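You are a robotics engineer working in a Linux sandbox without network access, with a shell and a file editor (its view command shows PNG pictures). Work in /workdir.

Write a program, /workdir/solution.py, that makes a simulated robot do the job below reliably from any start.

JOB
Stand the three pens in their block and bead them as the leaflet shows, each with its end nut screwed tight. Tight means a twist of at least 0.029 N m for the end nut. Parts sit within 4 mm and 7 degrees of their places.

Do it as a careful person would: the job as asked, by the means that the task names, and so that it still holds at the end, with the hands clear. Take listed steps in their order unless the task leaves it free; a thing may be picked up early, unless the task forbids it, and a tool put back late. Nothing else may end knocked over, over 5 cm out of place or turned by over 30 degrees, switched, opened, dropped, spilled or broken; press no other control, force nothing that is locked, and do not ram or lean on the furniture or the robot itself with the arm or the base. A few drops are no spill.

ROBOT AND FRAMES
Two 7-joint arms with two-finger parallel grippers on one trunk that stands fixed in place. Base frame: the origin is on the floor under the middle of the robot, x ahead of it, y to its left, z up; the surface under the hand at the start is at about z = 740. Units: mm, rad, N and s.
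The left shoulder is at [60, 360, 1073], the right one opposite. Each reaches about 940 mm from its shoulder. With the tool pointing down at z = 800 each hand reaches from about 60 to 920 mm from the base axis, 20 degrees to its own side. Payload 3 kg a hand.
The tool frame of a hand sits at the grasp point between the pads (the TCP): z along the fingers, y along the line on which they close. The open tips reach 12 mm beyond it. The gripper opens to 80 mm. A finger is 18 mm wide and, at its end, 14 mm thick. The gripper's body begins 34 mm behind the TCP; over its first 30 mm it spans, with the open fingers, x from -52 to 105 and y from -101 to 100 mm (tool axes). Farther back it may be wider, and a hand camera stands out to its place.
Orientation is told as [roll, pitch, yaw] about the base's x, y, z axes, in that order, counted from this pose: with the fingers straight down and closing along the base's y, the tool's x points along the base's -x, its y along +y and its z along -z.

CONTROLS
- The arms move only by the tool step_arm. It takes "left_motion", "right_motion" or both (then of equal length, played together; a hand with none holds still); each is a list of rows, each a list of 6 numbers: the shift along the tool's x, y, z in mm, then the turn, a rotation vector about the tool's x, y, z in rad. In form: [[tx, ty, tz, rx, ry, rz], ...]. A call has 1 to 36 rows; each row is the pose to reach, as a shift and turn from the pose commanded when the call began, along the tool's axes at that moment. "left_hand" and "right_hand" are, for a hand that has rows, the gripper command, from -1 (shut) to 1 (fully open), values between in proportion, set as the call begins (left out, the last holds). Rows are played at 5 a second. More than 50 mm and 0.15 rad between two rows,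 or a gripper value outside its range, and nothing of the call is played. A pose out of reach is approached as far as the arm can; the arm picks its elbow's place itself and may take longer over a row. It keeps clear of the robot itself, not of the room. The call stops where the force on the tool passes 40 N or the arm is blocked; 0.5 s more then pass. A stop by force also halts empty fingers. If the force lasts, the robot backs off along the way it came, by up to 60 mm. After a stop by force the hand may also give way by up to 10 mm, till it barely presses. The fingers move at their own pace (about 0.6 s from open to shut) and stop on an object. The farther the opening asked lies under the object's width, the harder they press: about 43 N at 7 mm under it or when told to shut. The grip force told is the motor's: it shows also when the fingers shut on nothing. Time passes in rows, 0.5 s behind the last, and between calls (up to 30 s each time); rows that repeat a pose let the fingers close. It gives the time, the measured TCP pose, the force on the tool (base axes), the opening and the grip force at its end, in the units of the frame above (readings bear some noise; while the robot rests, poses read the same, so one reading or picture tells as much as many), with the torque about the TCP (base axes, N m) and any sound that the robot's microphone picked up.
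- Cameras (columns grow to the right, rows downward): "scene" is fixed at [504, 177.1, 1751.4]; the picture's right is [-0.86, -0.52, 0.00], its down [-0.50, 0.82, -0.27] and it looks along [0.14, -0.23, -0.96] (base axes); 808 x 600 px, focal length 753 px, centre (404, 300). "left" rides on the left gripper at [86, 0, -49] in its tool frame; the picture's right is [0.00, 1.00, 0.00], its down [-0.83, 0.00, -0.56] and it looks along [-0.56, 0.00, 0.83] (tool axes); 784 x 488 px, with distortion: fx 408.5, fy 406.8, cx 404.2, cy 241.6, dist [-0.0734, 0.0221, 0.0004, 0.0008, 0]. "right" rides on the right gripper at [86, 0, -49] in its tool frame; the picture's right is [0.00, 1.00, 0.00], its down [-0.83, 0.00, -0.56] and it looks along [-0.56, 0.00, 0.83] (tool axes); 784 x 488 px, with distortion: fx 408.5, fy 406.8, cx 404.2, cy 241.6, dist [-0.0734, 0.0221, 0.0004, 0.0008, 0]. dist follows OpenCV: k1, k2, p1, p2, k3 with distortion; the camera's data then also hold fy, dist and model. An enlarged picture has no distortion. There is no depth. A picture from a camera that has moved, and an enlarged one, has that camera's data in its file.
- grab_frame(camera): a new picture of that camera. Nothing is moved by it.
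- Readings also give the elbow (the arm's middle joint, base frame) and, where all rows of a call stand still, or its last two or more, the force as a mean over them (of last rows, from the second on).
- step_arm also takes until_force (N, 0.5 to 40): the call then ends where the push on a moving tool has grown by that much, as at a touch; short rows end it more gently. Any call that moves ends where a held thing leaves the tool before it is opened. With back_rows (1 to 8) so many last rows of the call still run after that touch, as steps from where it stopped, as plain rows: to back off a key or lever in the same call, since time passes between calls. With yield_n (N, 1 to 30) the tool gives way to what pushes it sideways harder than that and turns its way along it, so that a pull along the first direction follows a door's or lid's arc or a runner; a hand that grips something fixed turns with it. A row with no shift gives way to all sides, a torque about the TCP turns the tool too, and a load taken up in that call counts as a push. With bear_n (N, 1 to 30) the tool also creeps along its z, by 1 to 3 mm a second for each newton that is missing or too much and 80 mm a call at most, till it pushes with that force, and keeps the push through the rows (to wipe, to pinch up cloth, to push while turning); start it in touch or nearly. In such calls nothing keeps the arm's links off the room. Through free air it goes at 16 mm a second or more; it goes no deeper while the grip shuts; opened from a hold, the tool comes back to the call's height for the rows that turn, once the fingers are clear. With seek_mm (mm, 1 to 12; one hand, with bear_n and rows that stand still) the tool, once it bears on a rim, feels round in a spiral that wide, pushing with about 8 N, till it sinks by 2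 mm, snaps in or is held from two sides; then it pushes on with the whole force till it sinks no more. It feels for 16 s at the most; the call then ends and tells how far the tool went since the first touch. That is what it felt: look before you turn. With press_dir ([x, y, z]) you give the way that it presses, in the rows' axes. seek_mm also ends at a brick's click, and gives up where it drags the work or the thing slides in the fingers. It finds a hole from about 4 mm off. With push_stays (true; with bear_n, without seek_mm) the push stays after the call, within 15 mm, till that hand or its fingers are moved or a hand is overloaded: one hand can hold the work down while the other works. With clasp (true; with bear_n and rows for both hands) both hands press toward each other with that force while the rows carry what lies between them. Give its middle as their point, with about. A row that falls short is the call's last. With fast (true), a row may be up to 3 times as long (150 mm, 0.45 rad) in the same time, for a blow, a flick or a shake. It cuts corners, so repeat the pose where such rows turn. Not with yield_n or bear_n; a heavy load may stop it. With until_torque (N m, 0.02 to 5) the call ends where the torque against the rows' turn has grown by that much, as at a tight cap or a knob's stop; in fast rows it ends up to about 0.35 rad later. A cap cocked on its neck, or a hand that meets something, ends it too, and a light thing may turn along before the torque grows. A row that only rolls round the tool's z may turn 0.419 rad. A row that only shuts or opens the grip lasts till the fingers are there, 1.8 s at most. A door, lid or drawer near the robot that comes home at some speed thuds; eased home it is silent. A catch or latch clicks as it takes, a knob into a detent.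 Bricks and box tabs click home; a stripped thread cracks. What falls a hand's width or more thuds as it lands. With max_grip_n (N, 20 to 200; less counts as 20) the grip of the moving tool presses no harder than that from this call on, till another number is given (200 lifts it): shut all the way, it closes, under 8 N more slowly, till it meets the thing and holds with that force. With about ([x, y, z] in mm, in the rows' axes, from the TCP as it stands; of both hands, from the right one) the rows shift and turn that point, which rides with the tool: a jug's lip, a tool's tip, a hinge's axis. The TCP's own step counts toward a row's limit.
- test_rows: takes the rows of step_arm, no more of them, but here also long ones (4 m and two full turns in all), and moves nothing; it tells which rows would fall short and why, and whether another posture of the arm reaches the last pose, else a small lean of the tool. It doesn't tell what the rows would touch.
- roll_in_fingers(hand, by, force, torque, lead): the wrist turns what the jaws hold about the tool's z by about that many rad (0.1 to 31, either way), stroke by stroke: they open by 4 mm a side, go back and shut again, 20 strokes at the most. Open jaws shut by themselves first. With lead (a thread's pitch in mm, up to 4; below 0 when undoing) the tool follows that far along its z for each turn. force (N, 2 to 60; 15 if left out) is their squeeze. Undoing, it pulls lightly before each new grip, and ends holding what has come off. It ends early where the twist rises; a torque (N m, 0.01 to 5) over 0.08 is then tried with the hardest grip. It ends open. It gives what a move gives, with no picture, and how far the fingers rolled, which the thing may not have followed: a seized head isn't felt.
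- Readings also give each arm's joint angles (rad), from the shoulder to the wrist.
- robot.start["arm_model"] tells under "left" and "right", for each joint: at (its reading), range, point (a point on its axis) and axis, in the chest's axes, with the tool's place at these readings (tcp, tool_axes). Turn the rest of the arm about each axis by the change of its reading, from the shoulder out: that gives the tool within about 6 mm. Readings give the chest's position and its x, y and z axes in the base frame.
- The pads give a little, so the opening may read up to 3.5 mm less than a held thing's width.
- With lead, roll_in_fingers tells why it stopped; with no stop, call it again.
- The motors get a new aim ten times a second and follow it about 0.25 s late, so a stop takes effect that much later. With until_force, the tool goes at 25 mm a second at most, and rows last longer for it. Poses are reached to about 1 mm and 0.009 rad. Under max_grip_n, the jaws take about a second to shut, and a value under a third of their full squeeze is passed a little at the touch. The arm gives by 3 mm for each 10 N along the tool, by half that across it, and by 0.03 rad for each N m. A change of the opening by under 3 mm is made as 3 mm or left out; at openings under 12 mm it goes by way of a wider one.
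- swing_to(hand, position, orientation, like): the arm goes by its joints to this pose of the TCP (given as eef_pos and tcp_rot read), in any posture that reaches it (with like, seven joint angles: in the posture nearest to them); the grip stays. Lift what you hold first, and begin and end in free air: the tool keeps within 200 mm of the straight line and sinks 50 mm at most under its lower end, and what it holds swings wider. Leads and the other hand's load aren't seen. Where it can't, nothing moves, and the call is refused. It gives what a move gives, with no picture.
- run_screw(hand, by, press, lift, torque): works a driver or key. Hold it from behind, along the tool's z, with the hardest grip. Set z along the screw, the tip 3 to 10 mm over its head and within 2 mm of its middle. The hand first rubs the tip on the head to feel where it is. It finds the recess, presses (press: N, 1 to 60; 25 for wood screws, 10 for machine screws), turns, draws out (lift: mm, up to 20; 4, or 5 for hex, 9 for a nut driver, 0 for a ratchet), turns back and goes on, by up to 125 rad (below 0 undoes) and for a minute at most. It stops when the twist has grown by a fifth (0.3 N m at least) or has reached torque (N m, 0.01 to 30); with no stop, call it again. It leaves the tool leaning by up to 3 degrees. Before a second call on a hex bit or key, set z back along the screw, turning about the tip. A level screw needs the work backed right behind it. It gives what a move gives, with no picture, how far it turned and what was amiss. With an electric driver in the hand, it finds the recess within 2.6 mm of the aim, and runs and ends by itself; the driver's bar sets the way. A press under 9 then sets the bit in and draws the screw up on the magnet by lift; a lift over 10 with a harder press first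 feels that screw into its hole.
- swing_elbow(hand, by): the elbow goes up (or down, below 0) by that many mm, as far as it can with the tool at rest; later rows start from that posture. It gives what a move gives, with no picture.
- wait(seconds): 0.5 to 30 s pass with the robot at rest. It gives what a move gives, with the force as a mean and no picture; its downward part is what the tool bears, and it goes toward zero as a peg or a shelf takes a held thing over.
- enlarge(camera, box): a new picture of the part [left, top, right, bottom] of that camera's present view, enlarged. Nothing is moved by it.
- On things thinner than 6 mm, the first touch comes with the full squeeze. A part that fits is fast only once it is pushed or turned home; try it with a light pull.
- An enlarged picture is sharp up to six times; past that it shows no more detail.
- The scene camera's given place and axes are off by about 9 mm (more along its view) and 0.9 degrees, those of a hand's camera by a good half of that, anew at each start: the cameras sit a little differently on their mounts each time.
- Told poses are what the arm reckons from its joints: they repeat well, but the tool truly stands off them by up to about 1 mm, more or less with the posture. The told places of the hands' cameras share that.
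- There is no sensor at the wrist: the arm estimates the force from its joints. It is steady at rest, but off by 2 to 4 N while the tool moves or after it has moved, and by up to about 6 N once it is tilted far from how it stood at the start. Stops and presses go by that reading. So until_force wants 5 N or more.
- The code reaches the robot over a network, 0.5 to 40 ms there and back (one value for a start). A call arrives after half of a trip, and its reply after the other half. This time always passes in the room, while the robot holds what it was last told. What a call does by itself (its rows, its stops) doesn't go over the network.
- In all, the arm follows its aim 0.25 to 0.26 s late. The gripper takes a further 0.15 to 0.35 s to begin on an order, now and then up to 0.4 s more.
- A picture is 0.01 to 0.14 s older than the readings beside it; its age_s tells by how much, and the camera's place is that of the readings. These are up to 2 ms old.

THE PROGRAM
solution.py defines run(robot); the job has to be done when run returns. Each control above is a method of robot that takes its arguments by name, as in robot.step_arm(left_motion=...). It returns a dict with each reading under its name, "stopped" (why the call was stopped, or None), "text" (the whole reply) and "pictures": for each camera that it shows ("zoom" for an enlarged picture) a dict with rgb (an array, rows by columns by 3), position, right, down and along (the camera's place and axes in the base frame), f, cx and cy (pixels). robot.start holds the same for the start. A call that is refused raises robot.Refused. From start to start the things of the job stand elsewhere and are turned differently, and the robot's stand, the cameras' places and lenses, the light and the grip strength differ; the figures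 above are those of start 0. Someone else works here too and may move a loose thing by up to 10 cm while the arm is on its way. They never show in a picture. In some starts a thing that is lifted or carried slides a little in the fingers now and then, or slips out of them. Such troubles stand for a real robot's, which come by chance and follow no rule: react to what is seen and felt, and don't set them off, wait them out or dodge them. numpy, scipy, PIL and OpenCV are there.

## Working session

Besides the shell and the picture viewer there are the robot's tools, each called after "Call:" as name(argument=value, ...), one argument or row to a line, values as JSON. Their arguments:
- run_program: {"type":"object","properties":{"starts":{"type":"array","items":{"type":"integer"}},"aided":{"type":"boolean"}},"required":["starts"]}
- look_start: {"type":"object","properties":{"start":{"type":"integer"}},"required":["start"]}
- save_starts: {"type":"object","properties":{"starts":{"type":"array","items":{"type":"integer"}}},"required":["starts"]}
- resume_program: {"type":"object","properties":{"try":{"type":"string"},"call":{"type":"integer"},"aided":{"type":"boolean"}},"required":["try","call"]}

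Start 0 reads:
time: 0.0
left_eef_pos: [525.8, 164.9, 1021.4]
left_tcp_rot: [0.0, 0.0, 0.0]
left_ft_force: [0.0, 0.0, 0.0]
left_torque: [0.0, 0.0, 0.0]
left_gripper_width: 80.0
left_grip_force: 0.0
left_joint angles: [0.267, -0.068, 0.127, 2.285, 0.01, 0.925, 0.387]
left_elbow: [115.0, 334.1, 1394.1]
right_eef_pos: [572.8, -298.0, 1042.0]
right_tcp_rot: [0.0, 0.0, 0.0]
right_ft_force: [0.0, 0.0, 0.0]
right_torque: [0.0, 0.0, 0.0]
right_gripper_width: 80.0
right_grip_force: 0.1
right_joint angles: [0.068, -0.059, 0.051, 2.218, 0.003, 0.983, 0.117]
right_elbow: [123.0, -350.9, 1393.0]
chest position: [-0.0, 0.1, 1073.1]
chest axes: [[1.0, 0.0, 0.0], [0.0, 1.0, 0.0], [0.0, 0.0, 1.0]]
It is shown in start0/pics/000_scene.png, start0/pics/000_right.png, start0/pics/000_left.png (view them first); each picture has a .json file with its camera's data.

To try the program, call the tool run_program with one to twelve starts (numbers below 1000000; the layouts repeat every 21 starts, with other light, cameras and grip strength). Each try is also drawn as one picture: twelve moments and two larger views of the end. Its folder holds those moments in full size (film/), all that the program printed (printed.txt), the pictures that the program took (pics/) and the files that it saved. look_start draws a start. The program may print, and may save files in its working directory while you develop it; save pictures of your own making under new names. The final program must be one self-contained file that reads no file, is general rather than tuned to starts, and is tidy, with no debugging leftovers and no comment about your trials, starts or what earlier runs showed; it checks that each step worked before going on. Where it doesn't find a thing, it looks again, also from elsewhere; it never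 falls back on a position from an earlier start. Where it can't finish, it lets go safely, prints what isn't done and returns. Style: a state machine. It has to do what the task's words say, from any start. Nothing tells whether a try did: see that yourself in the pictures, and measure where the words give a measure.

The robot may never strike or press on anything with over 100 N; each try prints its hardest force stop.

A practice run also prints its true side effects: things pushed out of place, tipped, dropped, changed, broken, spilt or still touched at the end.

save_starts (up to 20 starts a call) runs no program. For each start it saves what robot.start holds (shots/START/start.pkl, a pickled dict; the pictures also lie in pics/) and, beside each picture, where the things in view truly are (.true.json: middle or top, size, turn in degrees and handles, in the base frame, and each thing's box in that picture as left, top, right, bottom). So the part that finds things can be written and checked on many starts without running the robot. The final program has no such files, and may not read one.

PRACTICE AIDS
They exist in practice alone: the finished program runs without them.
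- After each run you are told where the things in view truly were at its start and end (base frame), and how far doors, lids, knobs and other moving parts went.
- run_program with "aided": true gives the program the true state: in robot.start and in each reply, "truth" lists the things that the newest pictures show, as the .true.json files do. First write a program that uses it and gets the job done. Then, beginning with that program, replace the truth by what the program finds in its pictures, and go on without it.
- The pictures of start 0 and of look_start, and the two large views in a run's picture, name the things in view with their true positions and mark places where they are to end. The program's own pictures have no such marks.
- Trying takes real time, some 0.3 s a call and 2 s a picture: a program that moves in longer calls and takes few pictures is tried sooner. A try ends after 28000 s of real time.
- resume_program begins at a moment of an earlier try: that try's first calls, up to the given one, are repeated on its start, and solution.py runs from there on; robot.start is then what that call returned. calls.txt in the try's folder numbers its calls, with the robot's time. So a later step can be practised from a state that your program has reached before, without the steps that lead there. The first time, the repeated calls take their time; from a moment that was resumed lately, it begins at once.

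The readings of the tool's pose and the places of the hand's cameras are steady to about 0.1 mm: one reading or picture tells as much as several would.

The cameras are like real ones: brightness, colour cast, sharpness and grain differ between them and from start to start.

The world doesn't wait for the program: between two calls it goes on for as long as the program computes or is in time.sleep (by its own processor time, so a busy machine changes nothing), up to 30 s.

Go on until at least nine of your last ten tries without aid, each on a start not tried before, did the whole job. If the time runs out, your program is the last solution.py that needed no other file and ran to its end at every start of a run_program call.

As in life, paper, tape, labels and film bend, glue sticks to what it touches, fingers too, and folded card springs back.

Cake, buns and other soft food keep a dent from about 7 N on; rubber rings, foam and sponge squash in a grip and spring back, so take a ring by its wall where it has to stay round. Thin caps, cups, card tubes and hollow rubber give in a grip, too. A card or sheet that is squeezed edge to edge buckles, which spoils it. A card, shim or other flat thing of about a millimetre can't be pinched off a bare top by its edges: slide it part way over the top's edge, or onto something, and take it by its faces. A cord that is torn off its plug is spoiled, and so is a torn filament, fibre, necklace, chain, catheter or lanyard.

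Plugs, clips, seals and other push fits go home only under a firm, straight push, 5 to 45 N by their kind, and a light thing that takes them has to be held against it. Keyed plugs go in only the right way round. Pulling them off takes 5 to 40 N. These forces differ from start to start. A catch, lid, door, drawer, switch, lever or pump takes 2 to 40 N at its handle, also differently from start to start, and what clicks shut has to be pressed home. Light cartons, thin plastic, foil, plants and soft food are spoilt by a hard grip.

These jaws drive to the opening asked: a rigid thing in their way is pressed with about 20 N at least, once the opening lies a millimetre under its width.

```bash
cd /workdir; ls -laR . | head -50; cat start0/pics/*.json; nproc; free -g; python3 -V
```

```text
.:
total 16
drwxr-xr-x  4 agent agent 4096 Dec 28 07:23 .
drwxr-xr-x 22 root  root  4096 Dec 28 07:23 ..
drwxr-xr-x  2 agent agent 4096 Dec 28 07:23 pics
drwxr-xr-x  3 agent agent 4096 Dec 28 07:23 start0

./pics:
total 8
drwxr-xr-x 2 agent agent 4096 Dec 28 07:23 .
drwxr-xr-x 4 agent agent 4096 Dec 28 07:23 ..

./start0:
total 12
drwxr-xr-x 3 agent agent 4096 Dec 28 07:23 .
drwxr-xr-x 4 agent agent 4096 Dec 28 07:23 ..
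drwxr-xr-x 2 agent agent 4096 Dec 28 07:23 pics

./start0/pics:
total 1624
drwxr-xr-x 2 agent agent   4096 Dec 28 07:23 .
drwxr-xr-x 3 agent agent   4096 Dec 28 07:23 ..
-rw-r--r-- 1 agent agent    272 Jan  1  1970 000_left.json
-rw-r--r-- 1 agent agent 474607 Jan  1  1970 000_left.png
-rw-r--r-- 1 agent agent    272 Jan  1  1970 000_right.json
-rw-r--r-- 1 agent agent 478043 Jan  1  1970 000_right.png
-rw-r--r-- 1 agent agent    196 Jan  1  1970 000_scene.json
-rw-r--r-- 1 agent agent 684303 Jan  1  1970 000_scene.png
{"position": [439.6, 165.1, 1070.4], "right": [-0.0004, 1.0, -0.0004], "down": [0.8266, 0.0005, 0.5629], "along": [0.5629, -0.0002, -0.8266], "f": 408.5, "cx": 404.2, "cy": 241.6, "fy": 406.8, "dist": [-0.0734, 0.0221, 0.0004, 0.0008, 0], "model": "radial", "age_s": 0.04}{"position": [488.2, -297.4, 1090.5], "right": [-0.001, 1.0, -0.0004], "down": [0.8265, 0.0011, 0.5629], "along": [0.5629, 0.0002, -0.8265], "f": 408.5, "cx": 404.2, "cy": 241.6, "fy": 406.8, "dist": [-0.0734, 0.0221, 0.0004, 0.0008, 0], "model": "radial", "age_s": 0.044}{"position": [504.0, 177.1, 1751.4], "right": [-0.8569, -0.5155, 0.0], "down": [-0.496, 0.8245, -0.2723], "along": [0.1404, -0.2333, -0.9622], "f": 752.6, "cx": 404.0, "cy": 300.0, "age_s": 0.032}2
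               total        used        free      shared  buff/cache   available
Mem:               3           0           3           0           0           3
Swap:              0           0           0
Python 3.13.15
```

View /workdir/start0/pics/000_scene.png

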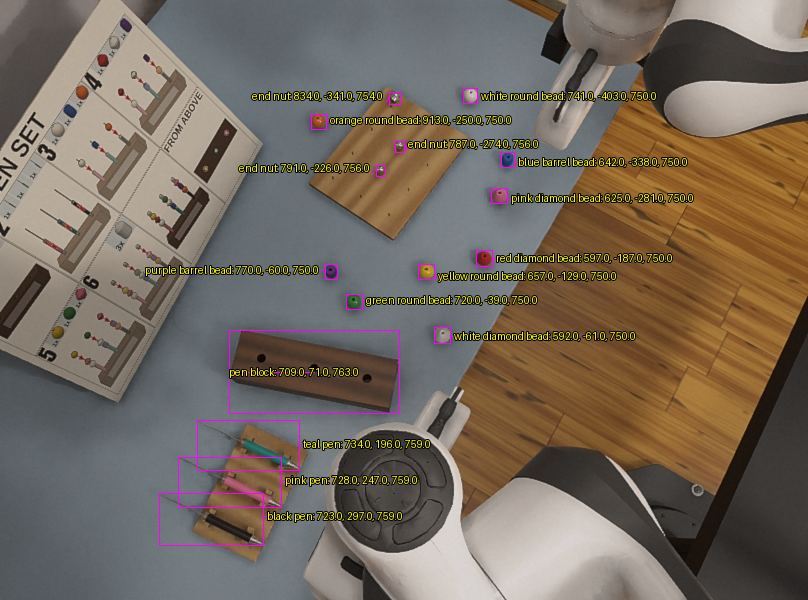

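View /workdir/start0/pics/000_right.png

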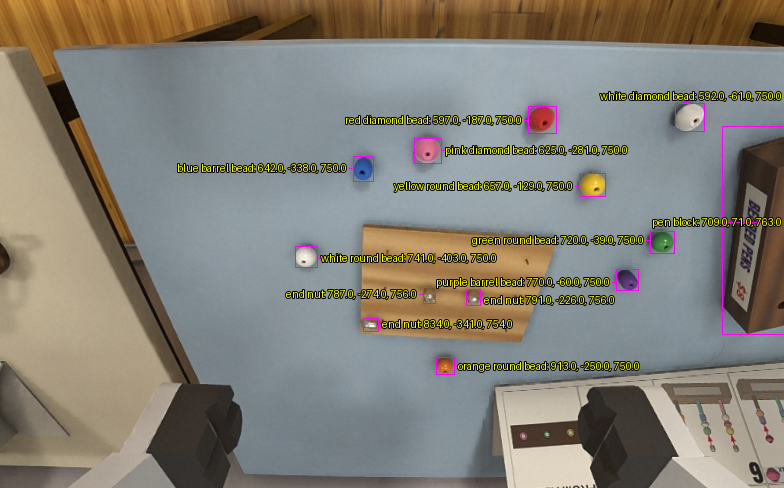

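View /workdir/start0/pics/000_left.png

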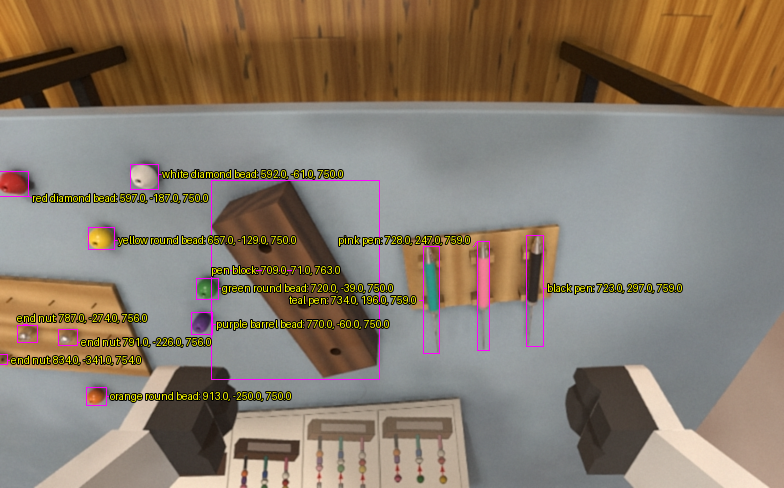

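Call:
save_starts(
  starts=[0,1,2,3,4,5,6,7,8,9,10,11,12,13,14,15,16,17,18,19],
)

```text
shots/0: start.pkl, pics/000_scene.true.json, pics/000_right.true.json, pics/000_left.true.json
shots/1: start.pkl, pics/000_scene.true.json, pics/000_right.true.json, pics/000_left.true.json
shots/2: start.pkl, pics/000_scene.true.json, pics/000_right.true.json, pics/000_left.true.json
shots/3: start.pkl, pics/000_scene.true.json, pics/000_right.true.json, pics/000_left.true.json
shots/4: start.pkl, pics/000_scene.true.json, pics/000_right.true.json, pics/000_left.true.json
shots/5: start.pkl, pics/000_scene.true.json, pics/000_right.true.json, pics/000_left.true.json
shots/6: start.pkl, pics/000_scene.true.json, pics/000_right.true.json, pics/000_left.true.json
shots/7: start.pkl, pics/000_scene.true.json, pics/000_right.true.json, pics/000_left.true.json
shots/8: start.pkl, pics/000_scene.true.json, pics/000_right.true.json, pics/000_left.true.json
shots/9: start.pkl, pics/000_scene.true.json, pics/000_right.true.json, pics/000_left.true.json
shots/10: start.pkl, pics/000_scene.true.json, pics/000_right.true.json, pics/000_left.true.json
shots/11: start.pkl, pics/000_scene.true.json, pics/000_right.true.json, pics/000_left.true.json
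shots/12: start.pkl, pics/000_scene.true.json, pics/000_right.true.json, pics/000_left.true.json
shots/13: start.pkl, pics/000_scene.true.json, pics/000_right.true.json, pics/000_left.true.json
shots/14: start.pkl, pics/000_scene.true.json, pics/000_right.true.json, pics/000_left.true.json
shots/15: start.pkl, pics/000_scene.true.json, pics/000_right.true.json, pics/000_left.true.json
shots/16: start.pkl, pics/000_scene.true.json, pics/000_right.true.json, pics/000_left.true.json
shots/17: start.pkl, pics/000_scene.true.json, pics/000_right.true.json, pics/000_left.true.json
shots/18: start.pkl, pics/000_scene.true.json, pics/000_right.true.json, pics/000_left.true.json
shots/19: start.pkl, pics/000_scene.true.json, pics/000_right.true.json, pics/000_left.true.json
```

Call:
look_start(
  start=1,
)

```text
time: 0.0
left_eef_pos: [530.9, 234.2, 1051.0]
left_tcp_rot: [0.0, 0.0, -0.002]
left_ft_force: [0.0, 0.0, 0.0]
left_torque: [0.0, 0.0, 0.0]
left_gripper_width: 80.0
left_grip_force: 0.0
left_joint angles: [0.148, -0.157, 0.11, 2.302, 0.019, 0.997, 0.244]
left_elbow: [90.1, 346.0, 1398.0]
right_eef_pos: [515.3, -227.5, 1081.7]
right_tcp_rot: [0.0, 0.002, 0.0]
right_ft_force: [0.0, 0.0, 0.0]
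right_torque: [0.0, 0.0, 0.0]
right_gripper_width: 80.0
right_grip_force: 0.1
right_joint angles: [0.152, -0.227, 0.126, 2.293, 0.031, 1.075, 0.258]
right_elbow: [67.0, -349.0, 1399.2]
chest position: [0.0, -0.0, 1073.1]
chest axes: [[1.0, -0.0004, 0.0], [0.0004, 1.0, 0.0], [0.0, 0.0, 1.0]]
pictures: runs/002_start1/pics/000_scene.png, runs/002_start1/pics/000_right.png, runs/002_start1/pics/000_left.png
```

```bash
cd /workdir; cat shots/0/pics/000_scene.true.json; echo; ls shots/0/pics; python3 -c "
import pickle
s=pickle.load(open('shots/0/start.pkl','rb'))
for k,v in s.items():
    if k!='pictures': print(k, v)
print({k:(type(v)) for k,v in s['pictures']['left'].items()})
"; pip list 2>/dev/null
```

```text
{"time_s": 0.0, "things": [{"name": "pen block", "centre": [709.0, 71.0, 763.0], "size": [210.0, 64.0, 46.0], "yaw": 20.0, "tilt": 0, "foot_top_z": [740.0, 786.0], "box": [229, 330, 399, 413]}, {"name": "pink pen", "centre": [728.0, 247.0, 759.0], "size": [11.0, 11.0, 148.0], "yaw": -84.0, "tilt": 90, "foot_top_z": [753.0, 766.0], "box": [178, 457, 281, 507]}, {"name": "white round bead", "centre": [741.0, -403.0, 750.0], "size": [22.0, 22.0, 20.0], "yaw": 113.0, "tilt": 0, "foot_top_z": [740.0, 760.0], "box": [463, 88, 477, 103]}, {"name": "red diamond bead", "centre": [597.0, -187.0, 750.0], "size": [22.0, 22.0, 20.0], "yaw": -127.0, "tilt": 0, "foot_top_z": [740.0, 760.0], "box": [476, 250, 492, 266]}, {"name": "yellow round bead", "centre": [657.0, -129.0, 750.0], "size": [22.0, 22.0, 20.0], "yaw": 132.0, "tilt": 0, "foot_top_z": [740.0, 760.0], "box": [418, 264, 434, 279]}, {"name": "teal pen", "centre": [734.0, 196.0, 759.0], "size": [11.0, 11.0, 148.0], "yaw": -84.0, "tilt": 90, "foot_top_z": [753.0, 766.0], "box": [197, 420, 299, 470]}, {"name": "blue barrel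 bead", "centre": [642.0, -338.0, 750.0], "size": [18.0, 18.0, 20.0], "yaw": -41.0, "tilt": 0, "foot_top_z": [740.0, 760.0], "box": [501, 152, 514, 167]}, {"name": "white diamond bead", "centre": [592.0, -61.0, 750.0], "size": [22.0, 22.0, 20.0], "yaw": 68.0, "tilt": 0, "foot_top_z": [740.0, 760.0], "box": [434, 327, 450, 343]}, {"name": "green round bead", "centre": [720.0, -39.0, 750.0], "size": [22.0, 22.0, 20.0], "yaw": 43.0, "tilt": 0, "foot_top_z": [740.0, 760.0], "box": [346, 294, 362, 309]}, {"name": "black pen", "centre": [723.0, 297.0, 759.0], "size": [11.0, 11.0, 148.0], "yaw": -84.0, "tilt": 90, "foot_top_z": [753.0, 766.0], "box": [159, 493, 263, 545]}, {"name": "orange round bead", "centre": [913.0, -250.0, 750.0], "size": [22.0, 22.0, 20.0], "yaw": -35.0, "tilt": 0, "foot_top_z": [740.0, 760.0], "box": [311, 114, 326, 129]}, {"name": "purple barrel bead", "centre": [770.0, -60.0, 750.0], "size": [18.0, 18.0, 20.0], "yaw": -160.0, "tilt": 0, "foot_top_z": [740.0, 760.0], "box": [325, 264, 337, 279]}, {"name": "pink diamond bead", "centre": [625.0, -281.0, 750.0], "size": [22.0, 22.0, 20.0], "yaw": 180.0, "tilt": 0, "foot_top_z": [740.0, 760.0], "box": [491, 188, 507, 203]}, {"name": "end nut", "centre": [787.0, -274.0, 756.0], "size": [13.0, 13.0, 16.0], "yaw": -94.0, "tilt": 0, "foot_top_z": [748.0, 764.0], "box": [395, 140, 404, 152]}, {"name": "end nut", "centre": [791.0, -226.0, 756.0], "size": [13.0, 13.0, 16.0], "yaw": -94.0, "tilt": 0, "foot_top_z": [748.0, 764.0], "box": [376, 165, 385, 176]}, {"name": "end nut", "centre": [834.0, -341.0, 754.0], "size": [13.0, 13.0, 16.0], "yaw": 91.0, "tilt": 90, "foot_top_z": [748.0, 761.0], "box": [389, 92, 400, 104]}]}
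000_left.json
000_left.png
000_left.true.json
000_right.json
000_right.png
000_right.true.json
000_scene.json
000_scene.png
000_scene.true.json
stopped None
text time: 0.0
left_eef_pos: [525.8, 164.9, 1021.4]
left_tcp_rot: [0.0, 0.0, 0.0]
left_ft_force: [0.0, 0.0, 0.0]
left_torque: [0.0, 0.0, 0.0]
left_gripper_width: 80.0
left_grip_force: 0.0
left_joint angles: [0.267, -0.068, 0.127, 2.285, 0.01, 0.925, 0.387]
left_elbow: [115.0, 334.1, 1394.1]
right_eef_pos: [572.8, -298.0, 1042.0]
right_tcp_rot: [0.0, 0.0, 0.0]
right_ft_force: [0.0, 0.0, 0.0]
right_torque: [0.0, 0.0, 0.0]
right_gripper_width: 80.0
right_grip_force: 0.1
right_joint angles: [0.068, -0.059, 0.051, 2.218, 0.003, 0.983, 0.117]
right_elbow: [123.0, -350.9, 1393.0]
chest position: [-0.0, 0.1, 1073.1]
chest axes: [[1.0, 0.0, 0.0], [0.0, 1.0, 0.0], [0.0, 0.0, 1.0]]
time 0.0
left_eef_pos [525.8, 164.9, 1021.4]
left_tcp_rot [0.0, 0.0, 0.0]
left_ft_force [0.0, 0.0, 0.0]
left_torque [0.0, 0.0, 0.0]
left_gripper_width 80.0
left_grip_force 0.0
left_joint angles [0.267, -0.068, 0.127, 2.285, 0.01, 0.925, 0.387]
left_elbow [115.0, 334.1, 1394.1]
right_eef_pos [572.8, -298.0, 1042.0]
right_tcp_rot [0.0, 0.0, 0.0]
right_ft_force [0.0, 0.0, 0.0]
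right_torque [0.0, 0.0, 0.0]
right_gripper_width 80.0
right_grip_force 0.1
right_joint angles [0.068, -0.059, 0.051, 2.218, 0.003, 0.983, 0.117]
right_elbow [123.0, -350.9, 1393.0]
chest position [-0.0, 0.1, 1073.1]
chest axes [[1.0, 0.0, 0.0], [0.0, 1.0, 0.0], [0.0, 0.0, 1.0]]
arm_model {'left': {'at': [0.26721, -0.06807, 0.12811, 2.28516, 0.011, 0.92468, 0.38764], 'range': [[-2.86234, 2.86234], [-1.72788, 1.72788], [-2.86234, 2.86234], [0.10472, 3.03687], [-2.86234, 2.86234], [-0.57596, 3.12414], [-3.64774, 2.07694]], 'point': [[60.0, 360.0, 0.0], [60.0, 360.0, 0.0], [39.3, 365.7, 315.3], [115.2, 334.0, 320.8], [444.5, 198.2, 155.3], [444.5, 198.2, 155.3], [525.9, 164.9, 48.2]], 'axis': [[0.0, 0.0, -1.0], [0.264, 0.9645, 0.0], [0.0656, -0.018, -0.9977], [0.3848, 0.923, 0.0087], [-0.7386, 0.3022, 0.6026], [0.3787, 0.9255, -0.0001], [0.0006, -0.0001, 1.0]], 'slides': [False, False, False, False, False, False, False], 'tcp': [525.8, 164.9, -51.8], 'tool_axes': [[-1.0, 0.0006, 0.0006], [0.0006, 1.0, 0.0001], [-0.0006, 0.0001, -1.0]]}, 'right': {'at': [0.06824, -0.06021, 0.05131, 2.21884, 0.00384, 0.98297, 0.11746], 'range': [[-2.86234, 2.86234], [-1.72788, 1.72788], [-2.86234, 2.86234], [0.10472, 3.03687], [-2.86234, 2.86234], [-0.57596, 3.12414], [-3.64774, 2.07694]], 'point': [[60.0, -360.0, 0.0], [60.0, -360.0, 0.0], [41.1, -361.3, 315.4], [122.8, -351.5, 320.4], [485.5, -308.3, 176.0], [485.5, -308.3, 176.0], [572.9, -298.0, 69.0]], 'axis': [[0.0, 0.0, 1.0], [-0.0683, 0.9977, 0.0], [-0.06, -0.0041, 0.9982], [-0.1193, 0.9929, -0.0031], [0.8263, 0.0975, -0.5547], [-0.1172, 0.9931, 0.0001], [-0.0002, 0.0001, -1.0]], 'slides': [False, False, False, False, False, False, False], 'tcp': [572.9, -298.0, -31.0], 'tool_axes': [[-1.0, 0.0001, 0.0002], [0.0001, 1.0, 0.0001], [-0.0002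, 0.0001, -1.0]]}}
{'position': <class 'numpy.ndarray'>, 'right': <class 'numpy.ndarray'>, 'down': <class 'numpy.ndarray'>, 'along': <class 'numpy.ndarray'>, 'f': <class 'float'>, 'cx': <class 'float'>, 'cy': <class 'float'>, 'fy': <class 'float'>, 'dist': <class 'numpy.ndarray'>, 'model': <class 'str'>, 'age_s': <class 'float'>, 'rgb': <class 'numpy.ndarray'>}
```

View /workdir/runs/002_start1/pics/000_scene.png

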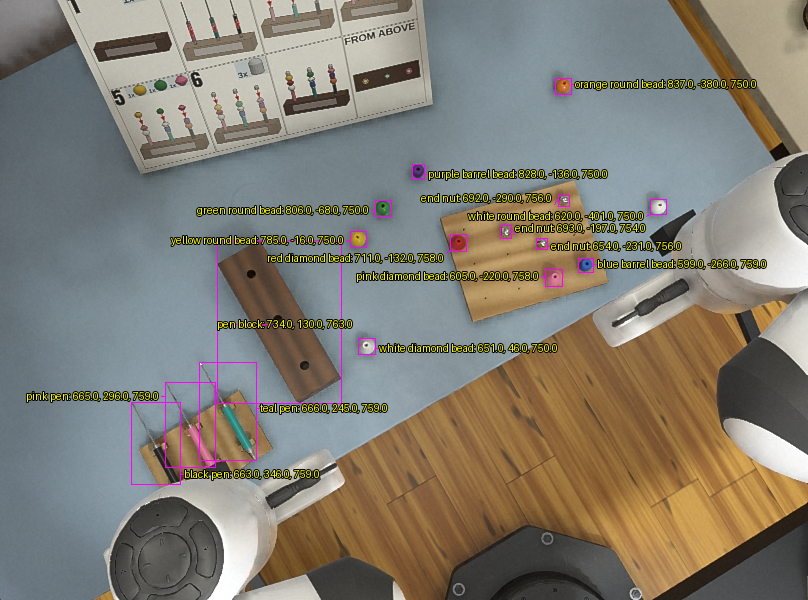

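```bash
cd /workdir; mkdir -p dev view; cat > dev/sheet.py <<'E'
import sys,pickle,numpy as np,cv2
def sheet(ims,cols,name,scale=1):
    ims=[cv2.resize(i,None,fx=scale,fy=scale,interpolation=cv2.INTER_AREA if scale<1 else cv2.INTER_CUBIC) if scale!=1 else i for i in ims]
    h=max(i.shape[0] for i in ims);w=max(i.shape[1] for i in ims)
    rows=(len(ims)+cols-1)//cols
    out=np.zeros((rows*h,cols*w,3),np.uint8)
    for k,i in enumerate(ims):
        out[k//cols*h:k//cols*h+i.shape[0],k%cols*w:k%cols*w+i.shape[1]]=i
    cv2.imwrite(name,out[:,:,::-1])
if __name__=='__main__':
    for a in range(0,20,6):
        ims=[]
        for s in range(a,min(a+6,20)):
            st=pickle.load(open(f'shots/{s}/start.pkl','rb'))
            im=st['pictures']['scene']['rgb'].copy()
            cv2.putText(im,str(s),(10,40),0,1.4,(255,255,0),3)
            ims.append(im)
        sheet(ims,3,f'view/scene{a}.png',0.8)
E
python3 dev/sheet.py; python3 - <<'E'
import json,pickle
for s in range(20):
    t={}
    for c in ['scene','left','right']:
        for th in json.load(open(f'shots/{s}/pics/000_{c}.true.json'))['things']:
            t[(th['name'],tuple(th['centre']))]=th
    st=pickle.load(open(f'shots/{s}/start.pkl','rb'))
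    print('---',s,st['pictures']['scene']['position'],st['left_eef_pos'],st['right_eef_pos'])
    print('; '.join(f"{th['name']} {[int(v) for v in th['centre']]}"+(f" y{int(th['yaw'])}" if 'pen' in th['name'] else '')+(f" T{th['tilt']}" if th['tilt'] and 'pen' not in th['name'] else '') for k,th in sorted(t.items())))
E
```

```text
--- 0 [ 504.   177.1 1751.4] [525.8, 164.9, 1021.4] [572.8, -298.0, 1042.0]
black pen [723, 297, 759] y-84; blue barrel bead [642, -338, 750]; end nut [787, -274, 756]; end nut [791, -226, 756]; end nut [834, -341, 754] T90; green round bead [720, -39, 750]; orange round bead [913, -250, 750]; pen block [709, 71, 763] y20; pink diamond bead [625, -281, 750]; pink pen [728, 247, 759] y-84; purple barrel bead [770, -60, 750]; red diamond bead [597, -187, 750]; teal pen [734, 196, 759] y-84; white diamond bead [592, -61, 750]; white round bead [741, -403, 750]; yellow round bead [657, -129, 750]
--- 1 [ 529.3   83.3 1858.3] [530.9, 234.2, 1051.0] [515.3, -227.5, 1081.7]
black pen [663, 346, 759] y-89; blue barrel bead [599, -266, 759]; end nut [654, -231, 756]; end nut [692, -290, 756]; end nut [693, -197, 754] T90; green round bead [806, -68, 750]; orange round bead [837, -380, 750]; pen block [734, 130, 763] y-179; pink diamond bead [605, -220, 758]; pink pen [665, 296, 759] y-89; purple barrel bead [828, -136, 750]; red diamond bead [711, -132, 758]; teal pen [666, 245, 759] y-89; white diamond bead [651, 46, 750]; white round bead [620, -401, 750]; yellow round bead [785, -16, 750]
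--- 2 [ 342.8 -828.8 1138. ] [577.0, 189.6, 1051.2] [494.0, -269.1, 1015.3]
black pen [712, 401, 759] y-85; blue barrel bead [787, -376, 750]; end nut [754, -190, 756]; end nut [756, -238, 756]; end nut [800, -270, 754] T90; green round bead [660, -35, 750]; orange round bead [832, -399, 750]; pen block [740, 60, 763] y-90; pink diamond bead [706, -240, 758]; pink pen [716, 352, 759] y-85; purple barrel bead [601, -21, 750]; red diamond bead [640, -121, 750]; teal pen [720, 301, 759] y-85; white diamond bead [827, -75, 750]; white round bead [616, -182, 750]; yellow round bead [842, -4, 750]
--- 3 [ 432.3   36.3 1811.3] [599.1, 273.8, 1087.8] [584.6, -281.6, 999.9]
black pen [861, 415, 759] y-105; blue barrel bead [747, -288, 750]; end nut [735, -96, 756]; end nut [739, -144, 756]; end nut [762, -249, 746] T90; green round bead [663, 34, 750]; orange round bead [811, -273, 750]; pen block [747, 192, 763] y1; pink diamond bead [689, -148, 758]; pink pen [848, 367, 759] y-105; purple barrel bead [835, 263, 750]; red diamond bead [849, 96, 750]; teal pen [835, 317, 759] y-105; white diamond bead [719, 82, 750]; white round bead [600, -300, 750]; yellow round bead [789, 118, 750]
--- 4 [ 257.6 -625.9 1178.9] [537.1, 262.7, 1100.2] [613.6, -229.0, 1055.1]
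black pen [817, 434, 759] y-83; blue barrel bead [738, -227, 758]; end nut [780, -169, 756]; end nut [786, -104, 754] T90; end nut [834, -203, 754] T90; green round bead [709, 137, 750]; orange round bead [762, -283, 750]; pen block [643, 369, 763] y-82; pink diamond bead [730, -169, 758]; pink pen [823, 385, 759] y-83; purple barrel bead [716, 88, 750]; red diamond bead [650, 112, 750]; teal pen [830, 334, 759] y-83; white diamond bead [842, 30, 750]; white round bead [638, -197, 750]; yellow round bead [887, 111, 750]
--- 5 [ 162.6 -688.6 1287.7] [620.8, 249.4, 1095.5] [594.0, -254.6, 1071.3]
black pen [701, 337, 759] y-101; blue barrel bead [753, -395, 750]; end nut [730, -269, 756]; end nut [753, -209, 754] T90; end nut [780, -317, 756]; green round bead [727, 157, 750]; orange round bead [846, -366, 750]; pen block [723, -42, 763] y176; pink diamond bead [588, -137, 750]; pink pen [692, 288, 759] y-101; purple barrel bead [650, -113, 750]; red diamond bead [843, 64, 750]; teal pen [682, 238, 759] y-101; white diamond bead [799, 100, 750]; white round bead [589, -339, 750]; yellow round bead [597, 89, 750]
--- 6 [ 290.2 -829.6 1149.5] [564.1, 222.2, 1053.4] [553.1, -312.8, 1054.0]
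black pen [658, 361, 759] y-84; blue barrel bead [680, -398, 750]; end nut [730, -219, 756]; end nut [730, -171, 756]; end nut [780, -267, 756]; green round bead [765, 43, 750]; orange round bead [898, -265, 750]; pen block [772, 139, 763] y-169; pink diamond bead [593, -213, 750]; pink pen [664, 311, 759] y-84; purple barrel bead [735, -102, 758]; red diamond bead [610, 129, 750]; teal pen [669, 260, 759] y-84; white diamond bead [853, 24, 750]; white round bead [680, -267, 758]; yellow round bead [650, -58, 750]
--- 7 [  78.4 -523.3 1148.3] [587.9, 328.0, 1007.5] [507.6, -205.7, 1092.5]
black pen [768, 469, 759] y-89; blue barrel bead [816, -273, 750]; end nut [717, -45, 754] T90; end nut [725, -137, 756]; end nut [769, -190, 756]; green round bead [613, 205, 750]; orange round bead [658, -258, 750]; pen block [764, 199, 763] y-58; pink diamond bead [652, -121, 758]; pink pen [768, 419, 759] y-89; purple barrel bead [576, 120, 750]; red diamond bead [604, -13, 750]; teal pen [769, 368, 759] y-89; white diamond bead [622, 158, 750]; white round bead [599, -138, 750]; yellow round bead [597, 51, 750]
--- 8 [ 569.6 -110.2 1763.2] [561.8, 335.5, 1101.3] [588.1, -227.0, 1037.1]
black pen [728, 492, 759] y-97; blue barrel bead [724, -231, 750] T180; end nut [730, -119, 756]; end nut [730, -71, 756]; end nut [795, -168, 754] T90; green round bead [770, 333, 750]; orange round bead [649, -232, 750]; pen block [604, 134, 763] y-87; pink diamond bead [689, -125, 758] T1; pink pen [723, 443, 759] y-97; purple barrel bead [705, 178, 750]; red diamond bead [775, 85, 750]; teal pen [717, 392, 759] y-97; white diamond bead [739, -36, 758]; white round bead [704, -245, 750]; yellow round bead [788, 143, 750]
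--- 9 [ 412.7  141.8 1803. ] [546.6, 206.7, 1001.5] [460.0, -288.9, 1062.0]
black pen [684, 396, 759] y-92; blue barrel bead [780, -350, 750]; end nut [592, -160, 754] T90; end nut [664, -252, 756]; end nut [736, -294, 754] T90; green round bead [849, 98, 750]; orange round bead [791, -196, 750]; pen block [757, 73, 763] y-87; pink diamond bead [603, -269, 758]; pink pen [682, 346, 759] y-92; purple barrel bead [584, 50, 750]; red diamond bead [689, -55, 750]; teal pen [680, 295, 759] y-92; white diamond bead [638, -64, 750]; white round bead [728, -334, 750]; yellow round bead [675, 138, 750]
--- 10 [ 364.7 -738.8 1105.2] [563.8, 285.3, 1085.6] [666.3, -164.4, 1092.6]
black pen [713, 426, 759] y-81; blue barrel bead [817, -204, 758]; end nut [740, -88, 756]; end nut [742, -136, 756]; end nut [843, -178, 747] T90; green round bead [742, 250, 750]; orange round bead [736, -308, 750]; pen block [703, 148, 763] y-1; pink diamond bead [621, -103, 750]; pink pen [721, 377, 759] y-81; purple barrel bead [815, 45, 750]; red diamond bead [598, 60, 750]; teal pen [730, 327, 759] y-81; white diamond bead [716, -21, 758]; white round bead [608, -182, 750] T40; yellow round bead [694, 75, 750]
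--- 11 [ 469.5  144.5 1807. ] [508.9, 122.9, 997.3] [490.0, -291.7, 1042.7]
black pen [856, 293, 759] y-120; blue barrel bead [638, -419, 750]; end nut [797, -275, 756]; end nut [802, -227, 756]; end nut [842, -328, 756]; green round bead [805, -37, 750]; orange round bead [616, -335, 750]; pen block [640, 16, 763] y-112; pink diamond bead [747, -270, 758]; pink pen [831, 250, 759] y-120; purple barrel bead [739, -151, 758]; red diamond bead [746, -20, 750]; teal pen [805, 206, 759] y-120; white diamond bead [859, -95, 750]; white round bead [664, -304, 750]; yellow round bead [756, 83, 750]
--- 12 [ -57.6 -938.3 1198.9] [571.6, 264.9, 1055.1] [604.4, -197.8, 1009.5]
black pen [772, 381, 759] y-105; blue barrel bead [811, -339, 750]; end nut [739, -222, 756]; end nut [740, -174, 756]; end nut [761, -269, 754] T90; green round bead [808, -161, 758]; orange round bead [624, -288, 750] T180; pen block [705, 110, 763] y120; pink diamond bead [689, -221, 758]; pink pen [759, 332, 759] y-105; purple barrel bead [590, 36, 750]; red diamond bead [817, 205, 750]; teal pen [746, 283, 759] y-105; white diamond bead [592, -36, 750]; white round bead [628, -113, 750]; yellow round bead [791, -46, 750]
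--- 13 [ 407.6  -10.3 1692.8] [508.1, 151.9, 1042.6] [568.5, -334.5, 1073.4]
black pen [728, 180, 759] y-108; blue barrel bead [575, -348, 750]; end nut [792, -306, 756]; end nut [797, -258, 756]; end nut [838, -358, 756]; green round bead [873, -147, 750] T107; orange round bead [647, -400, 750]; pen block [752, -101, 763] y7; pink diamond bead [729, -314, 758]; pink pen [713, 132, 759] y-108; purple barrel bead [577, -110, 750]; red diamond bead [827, 0, 750]; teal pen [697, 84, 759] y-108; white diamond bead [663, -15, 750]; white round bead [778, -462, 750]; yellow round bead [594, -167, 750]
--- 14 [ 451.5   56.1 1745.7] [545.2, 222.1, 1090.1] [571.4, -305.4, 1028.0]
black pen [791, 304, 759] y-66; blue barrel bead [793, -286, 749] T86; end nut [805, -143, 756]; end nut [811, -191, 756]; end nut [867, -232, 756]; green round bead [808, 80, 750]; orange round bead [795, -336, 750]; pen block [741, 1, 763] y3; pink diamond bead [762, -198, 758]; pink pen [811, 259, 759] y-66; purple barrel bead [737, -149, 758]; red diamond bead [687, -68, 750]; teal pen [832, 212, 759] y-66; white diamond bead [689, -132, 750]; white round bead [715, -366, 750]; yellow round bead [637, -101, 750]
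--- 15 [ 500.  -112.4 1804.5] [545.9, 209.2, 1067.0] [511.9, -220.6, 1064.0]
black pen [737, 405, 759] y-94; blue barrel bead [617, -290, 750]; end nut [743, -218, 756]; end nut [750, -163, 754] T90; end nut [794, -265, 756]; green round bead [685, 49, 750]; orange round bead [724, -359, 750]; pen block [766, 177, 763] y-2; pink diamond bead [621, -199, 750]; pink pen [733, 356, 759] y-94; purple barrel bead [609, 148, 750]; red diamond bead [612, -13, 750]; teal pen [729, 304, 759] y-94; white diamond bead [813, 54, 750]; white round bead [705, -211, 758]; yellow round bead [589, -120, 750]
--- 16 [ 310.1 -784.  1235.5] [523.0, 192.7, 1029.3] [490.1, -272.8, 1095.5]
black pen [861, 341, 759] y-117; blue barrel bead [812, -328, 750]; end nut [730, -219, 756]; end nut [730, -171, 756]; end nut [780, -267, 756]; green round bead [642, -104, 750]; orange round bead [871, -278, 750]; pen block [655, 93, 763] y83; pink diamond bead [602, -223, 750]; pink pen [839, 296, 759] y-117; purple barrel bead [743, 71, 750]; red diamond bead [731, 12, 750]; teal pen [816, 251, 759] y-117; white diamond bead [691, -72, 750]; white round bead [698, -264, 758]; yellow round bead [795, 29, 750]
--- 17 [ 603.5 -818.  1081.9] [529.0, 225.3, 1099.8] [495.8, -229.4, 1019.7]
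black pen [861, 436, 759] y-97; blue barrel bead [851, -242, 750]; end nut [720, -143, 756]; end nut [725, -190, 756]; end nut [795, -223, 754] T90; green round bead [636, 143, 750]; orange round bead [721, -248, 758]; pen block [740, 110, 763] y-90; pink diamond bead [678, -215, 758]; pink pen [856, 386, 759] y-97; purple barrel bead [676, 260, 750]; red diamond bead [653, 6, 750]; teal pen [850, 335, 759] y-97; white diamond bead [806, 116, 750]; white round bead [604, -207, 750]; yellow round bead [576, 20, 750]
--- 18 [ 525.3 -188.9 1763.4] [608.2, 324.0, 1002.2] [472.8, -214.7, 1018.8]
black pen [744, 501, 759] y-82; blue barrel bead [786, -266, 750]; end nut [730, -119, 756]; end nut [730, -71, 756]; end nut [797, -165, 754] T90; green round bead [857, 120, 750]; orange round bead [845, -129, 750]; pen block [727, 195, 763] y-86; pink diamond bead [614, -107, 750]; pink pen [751, 451, 759] y-82; purple barrel bead [816, 101, 750]; red diamond bead [835, 25, 750]; teal pen [758, 401, 759] y-82; white diamond bead [769, 50, 750]; white round bead [663, -157, 758]; yellow round bead [606, 129, 750]
--- 19 [ 331.9 -768.5 1057.7] [601.0, 266.4, 1006.4] [502.0, -267.2, 1002.2]
black pen [767, 381, 759] y-99; blue barrel bead [839, -321, 750]; end nut [730, -219, 756]; end nut [730, -171, 756]; end nut [780, -267, 756]; green round bead [714, -5, 750]; orange round bead [878, -152, 750]; pen block [719, 156, 763] y-163; pink diamond bead [582, -195, 750]; pink pen [759, 332, 759] y-99; purple barrel bead [765, -55, 750]; red diamond bead [784, 58, 750]; teal pen [751, 281, 759] y-99; white diamond bead [641, 20, 750]; white round bead [604, -259, 750] T73; yellow round bead [784, -148, 758]
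```

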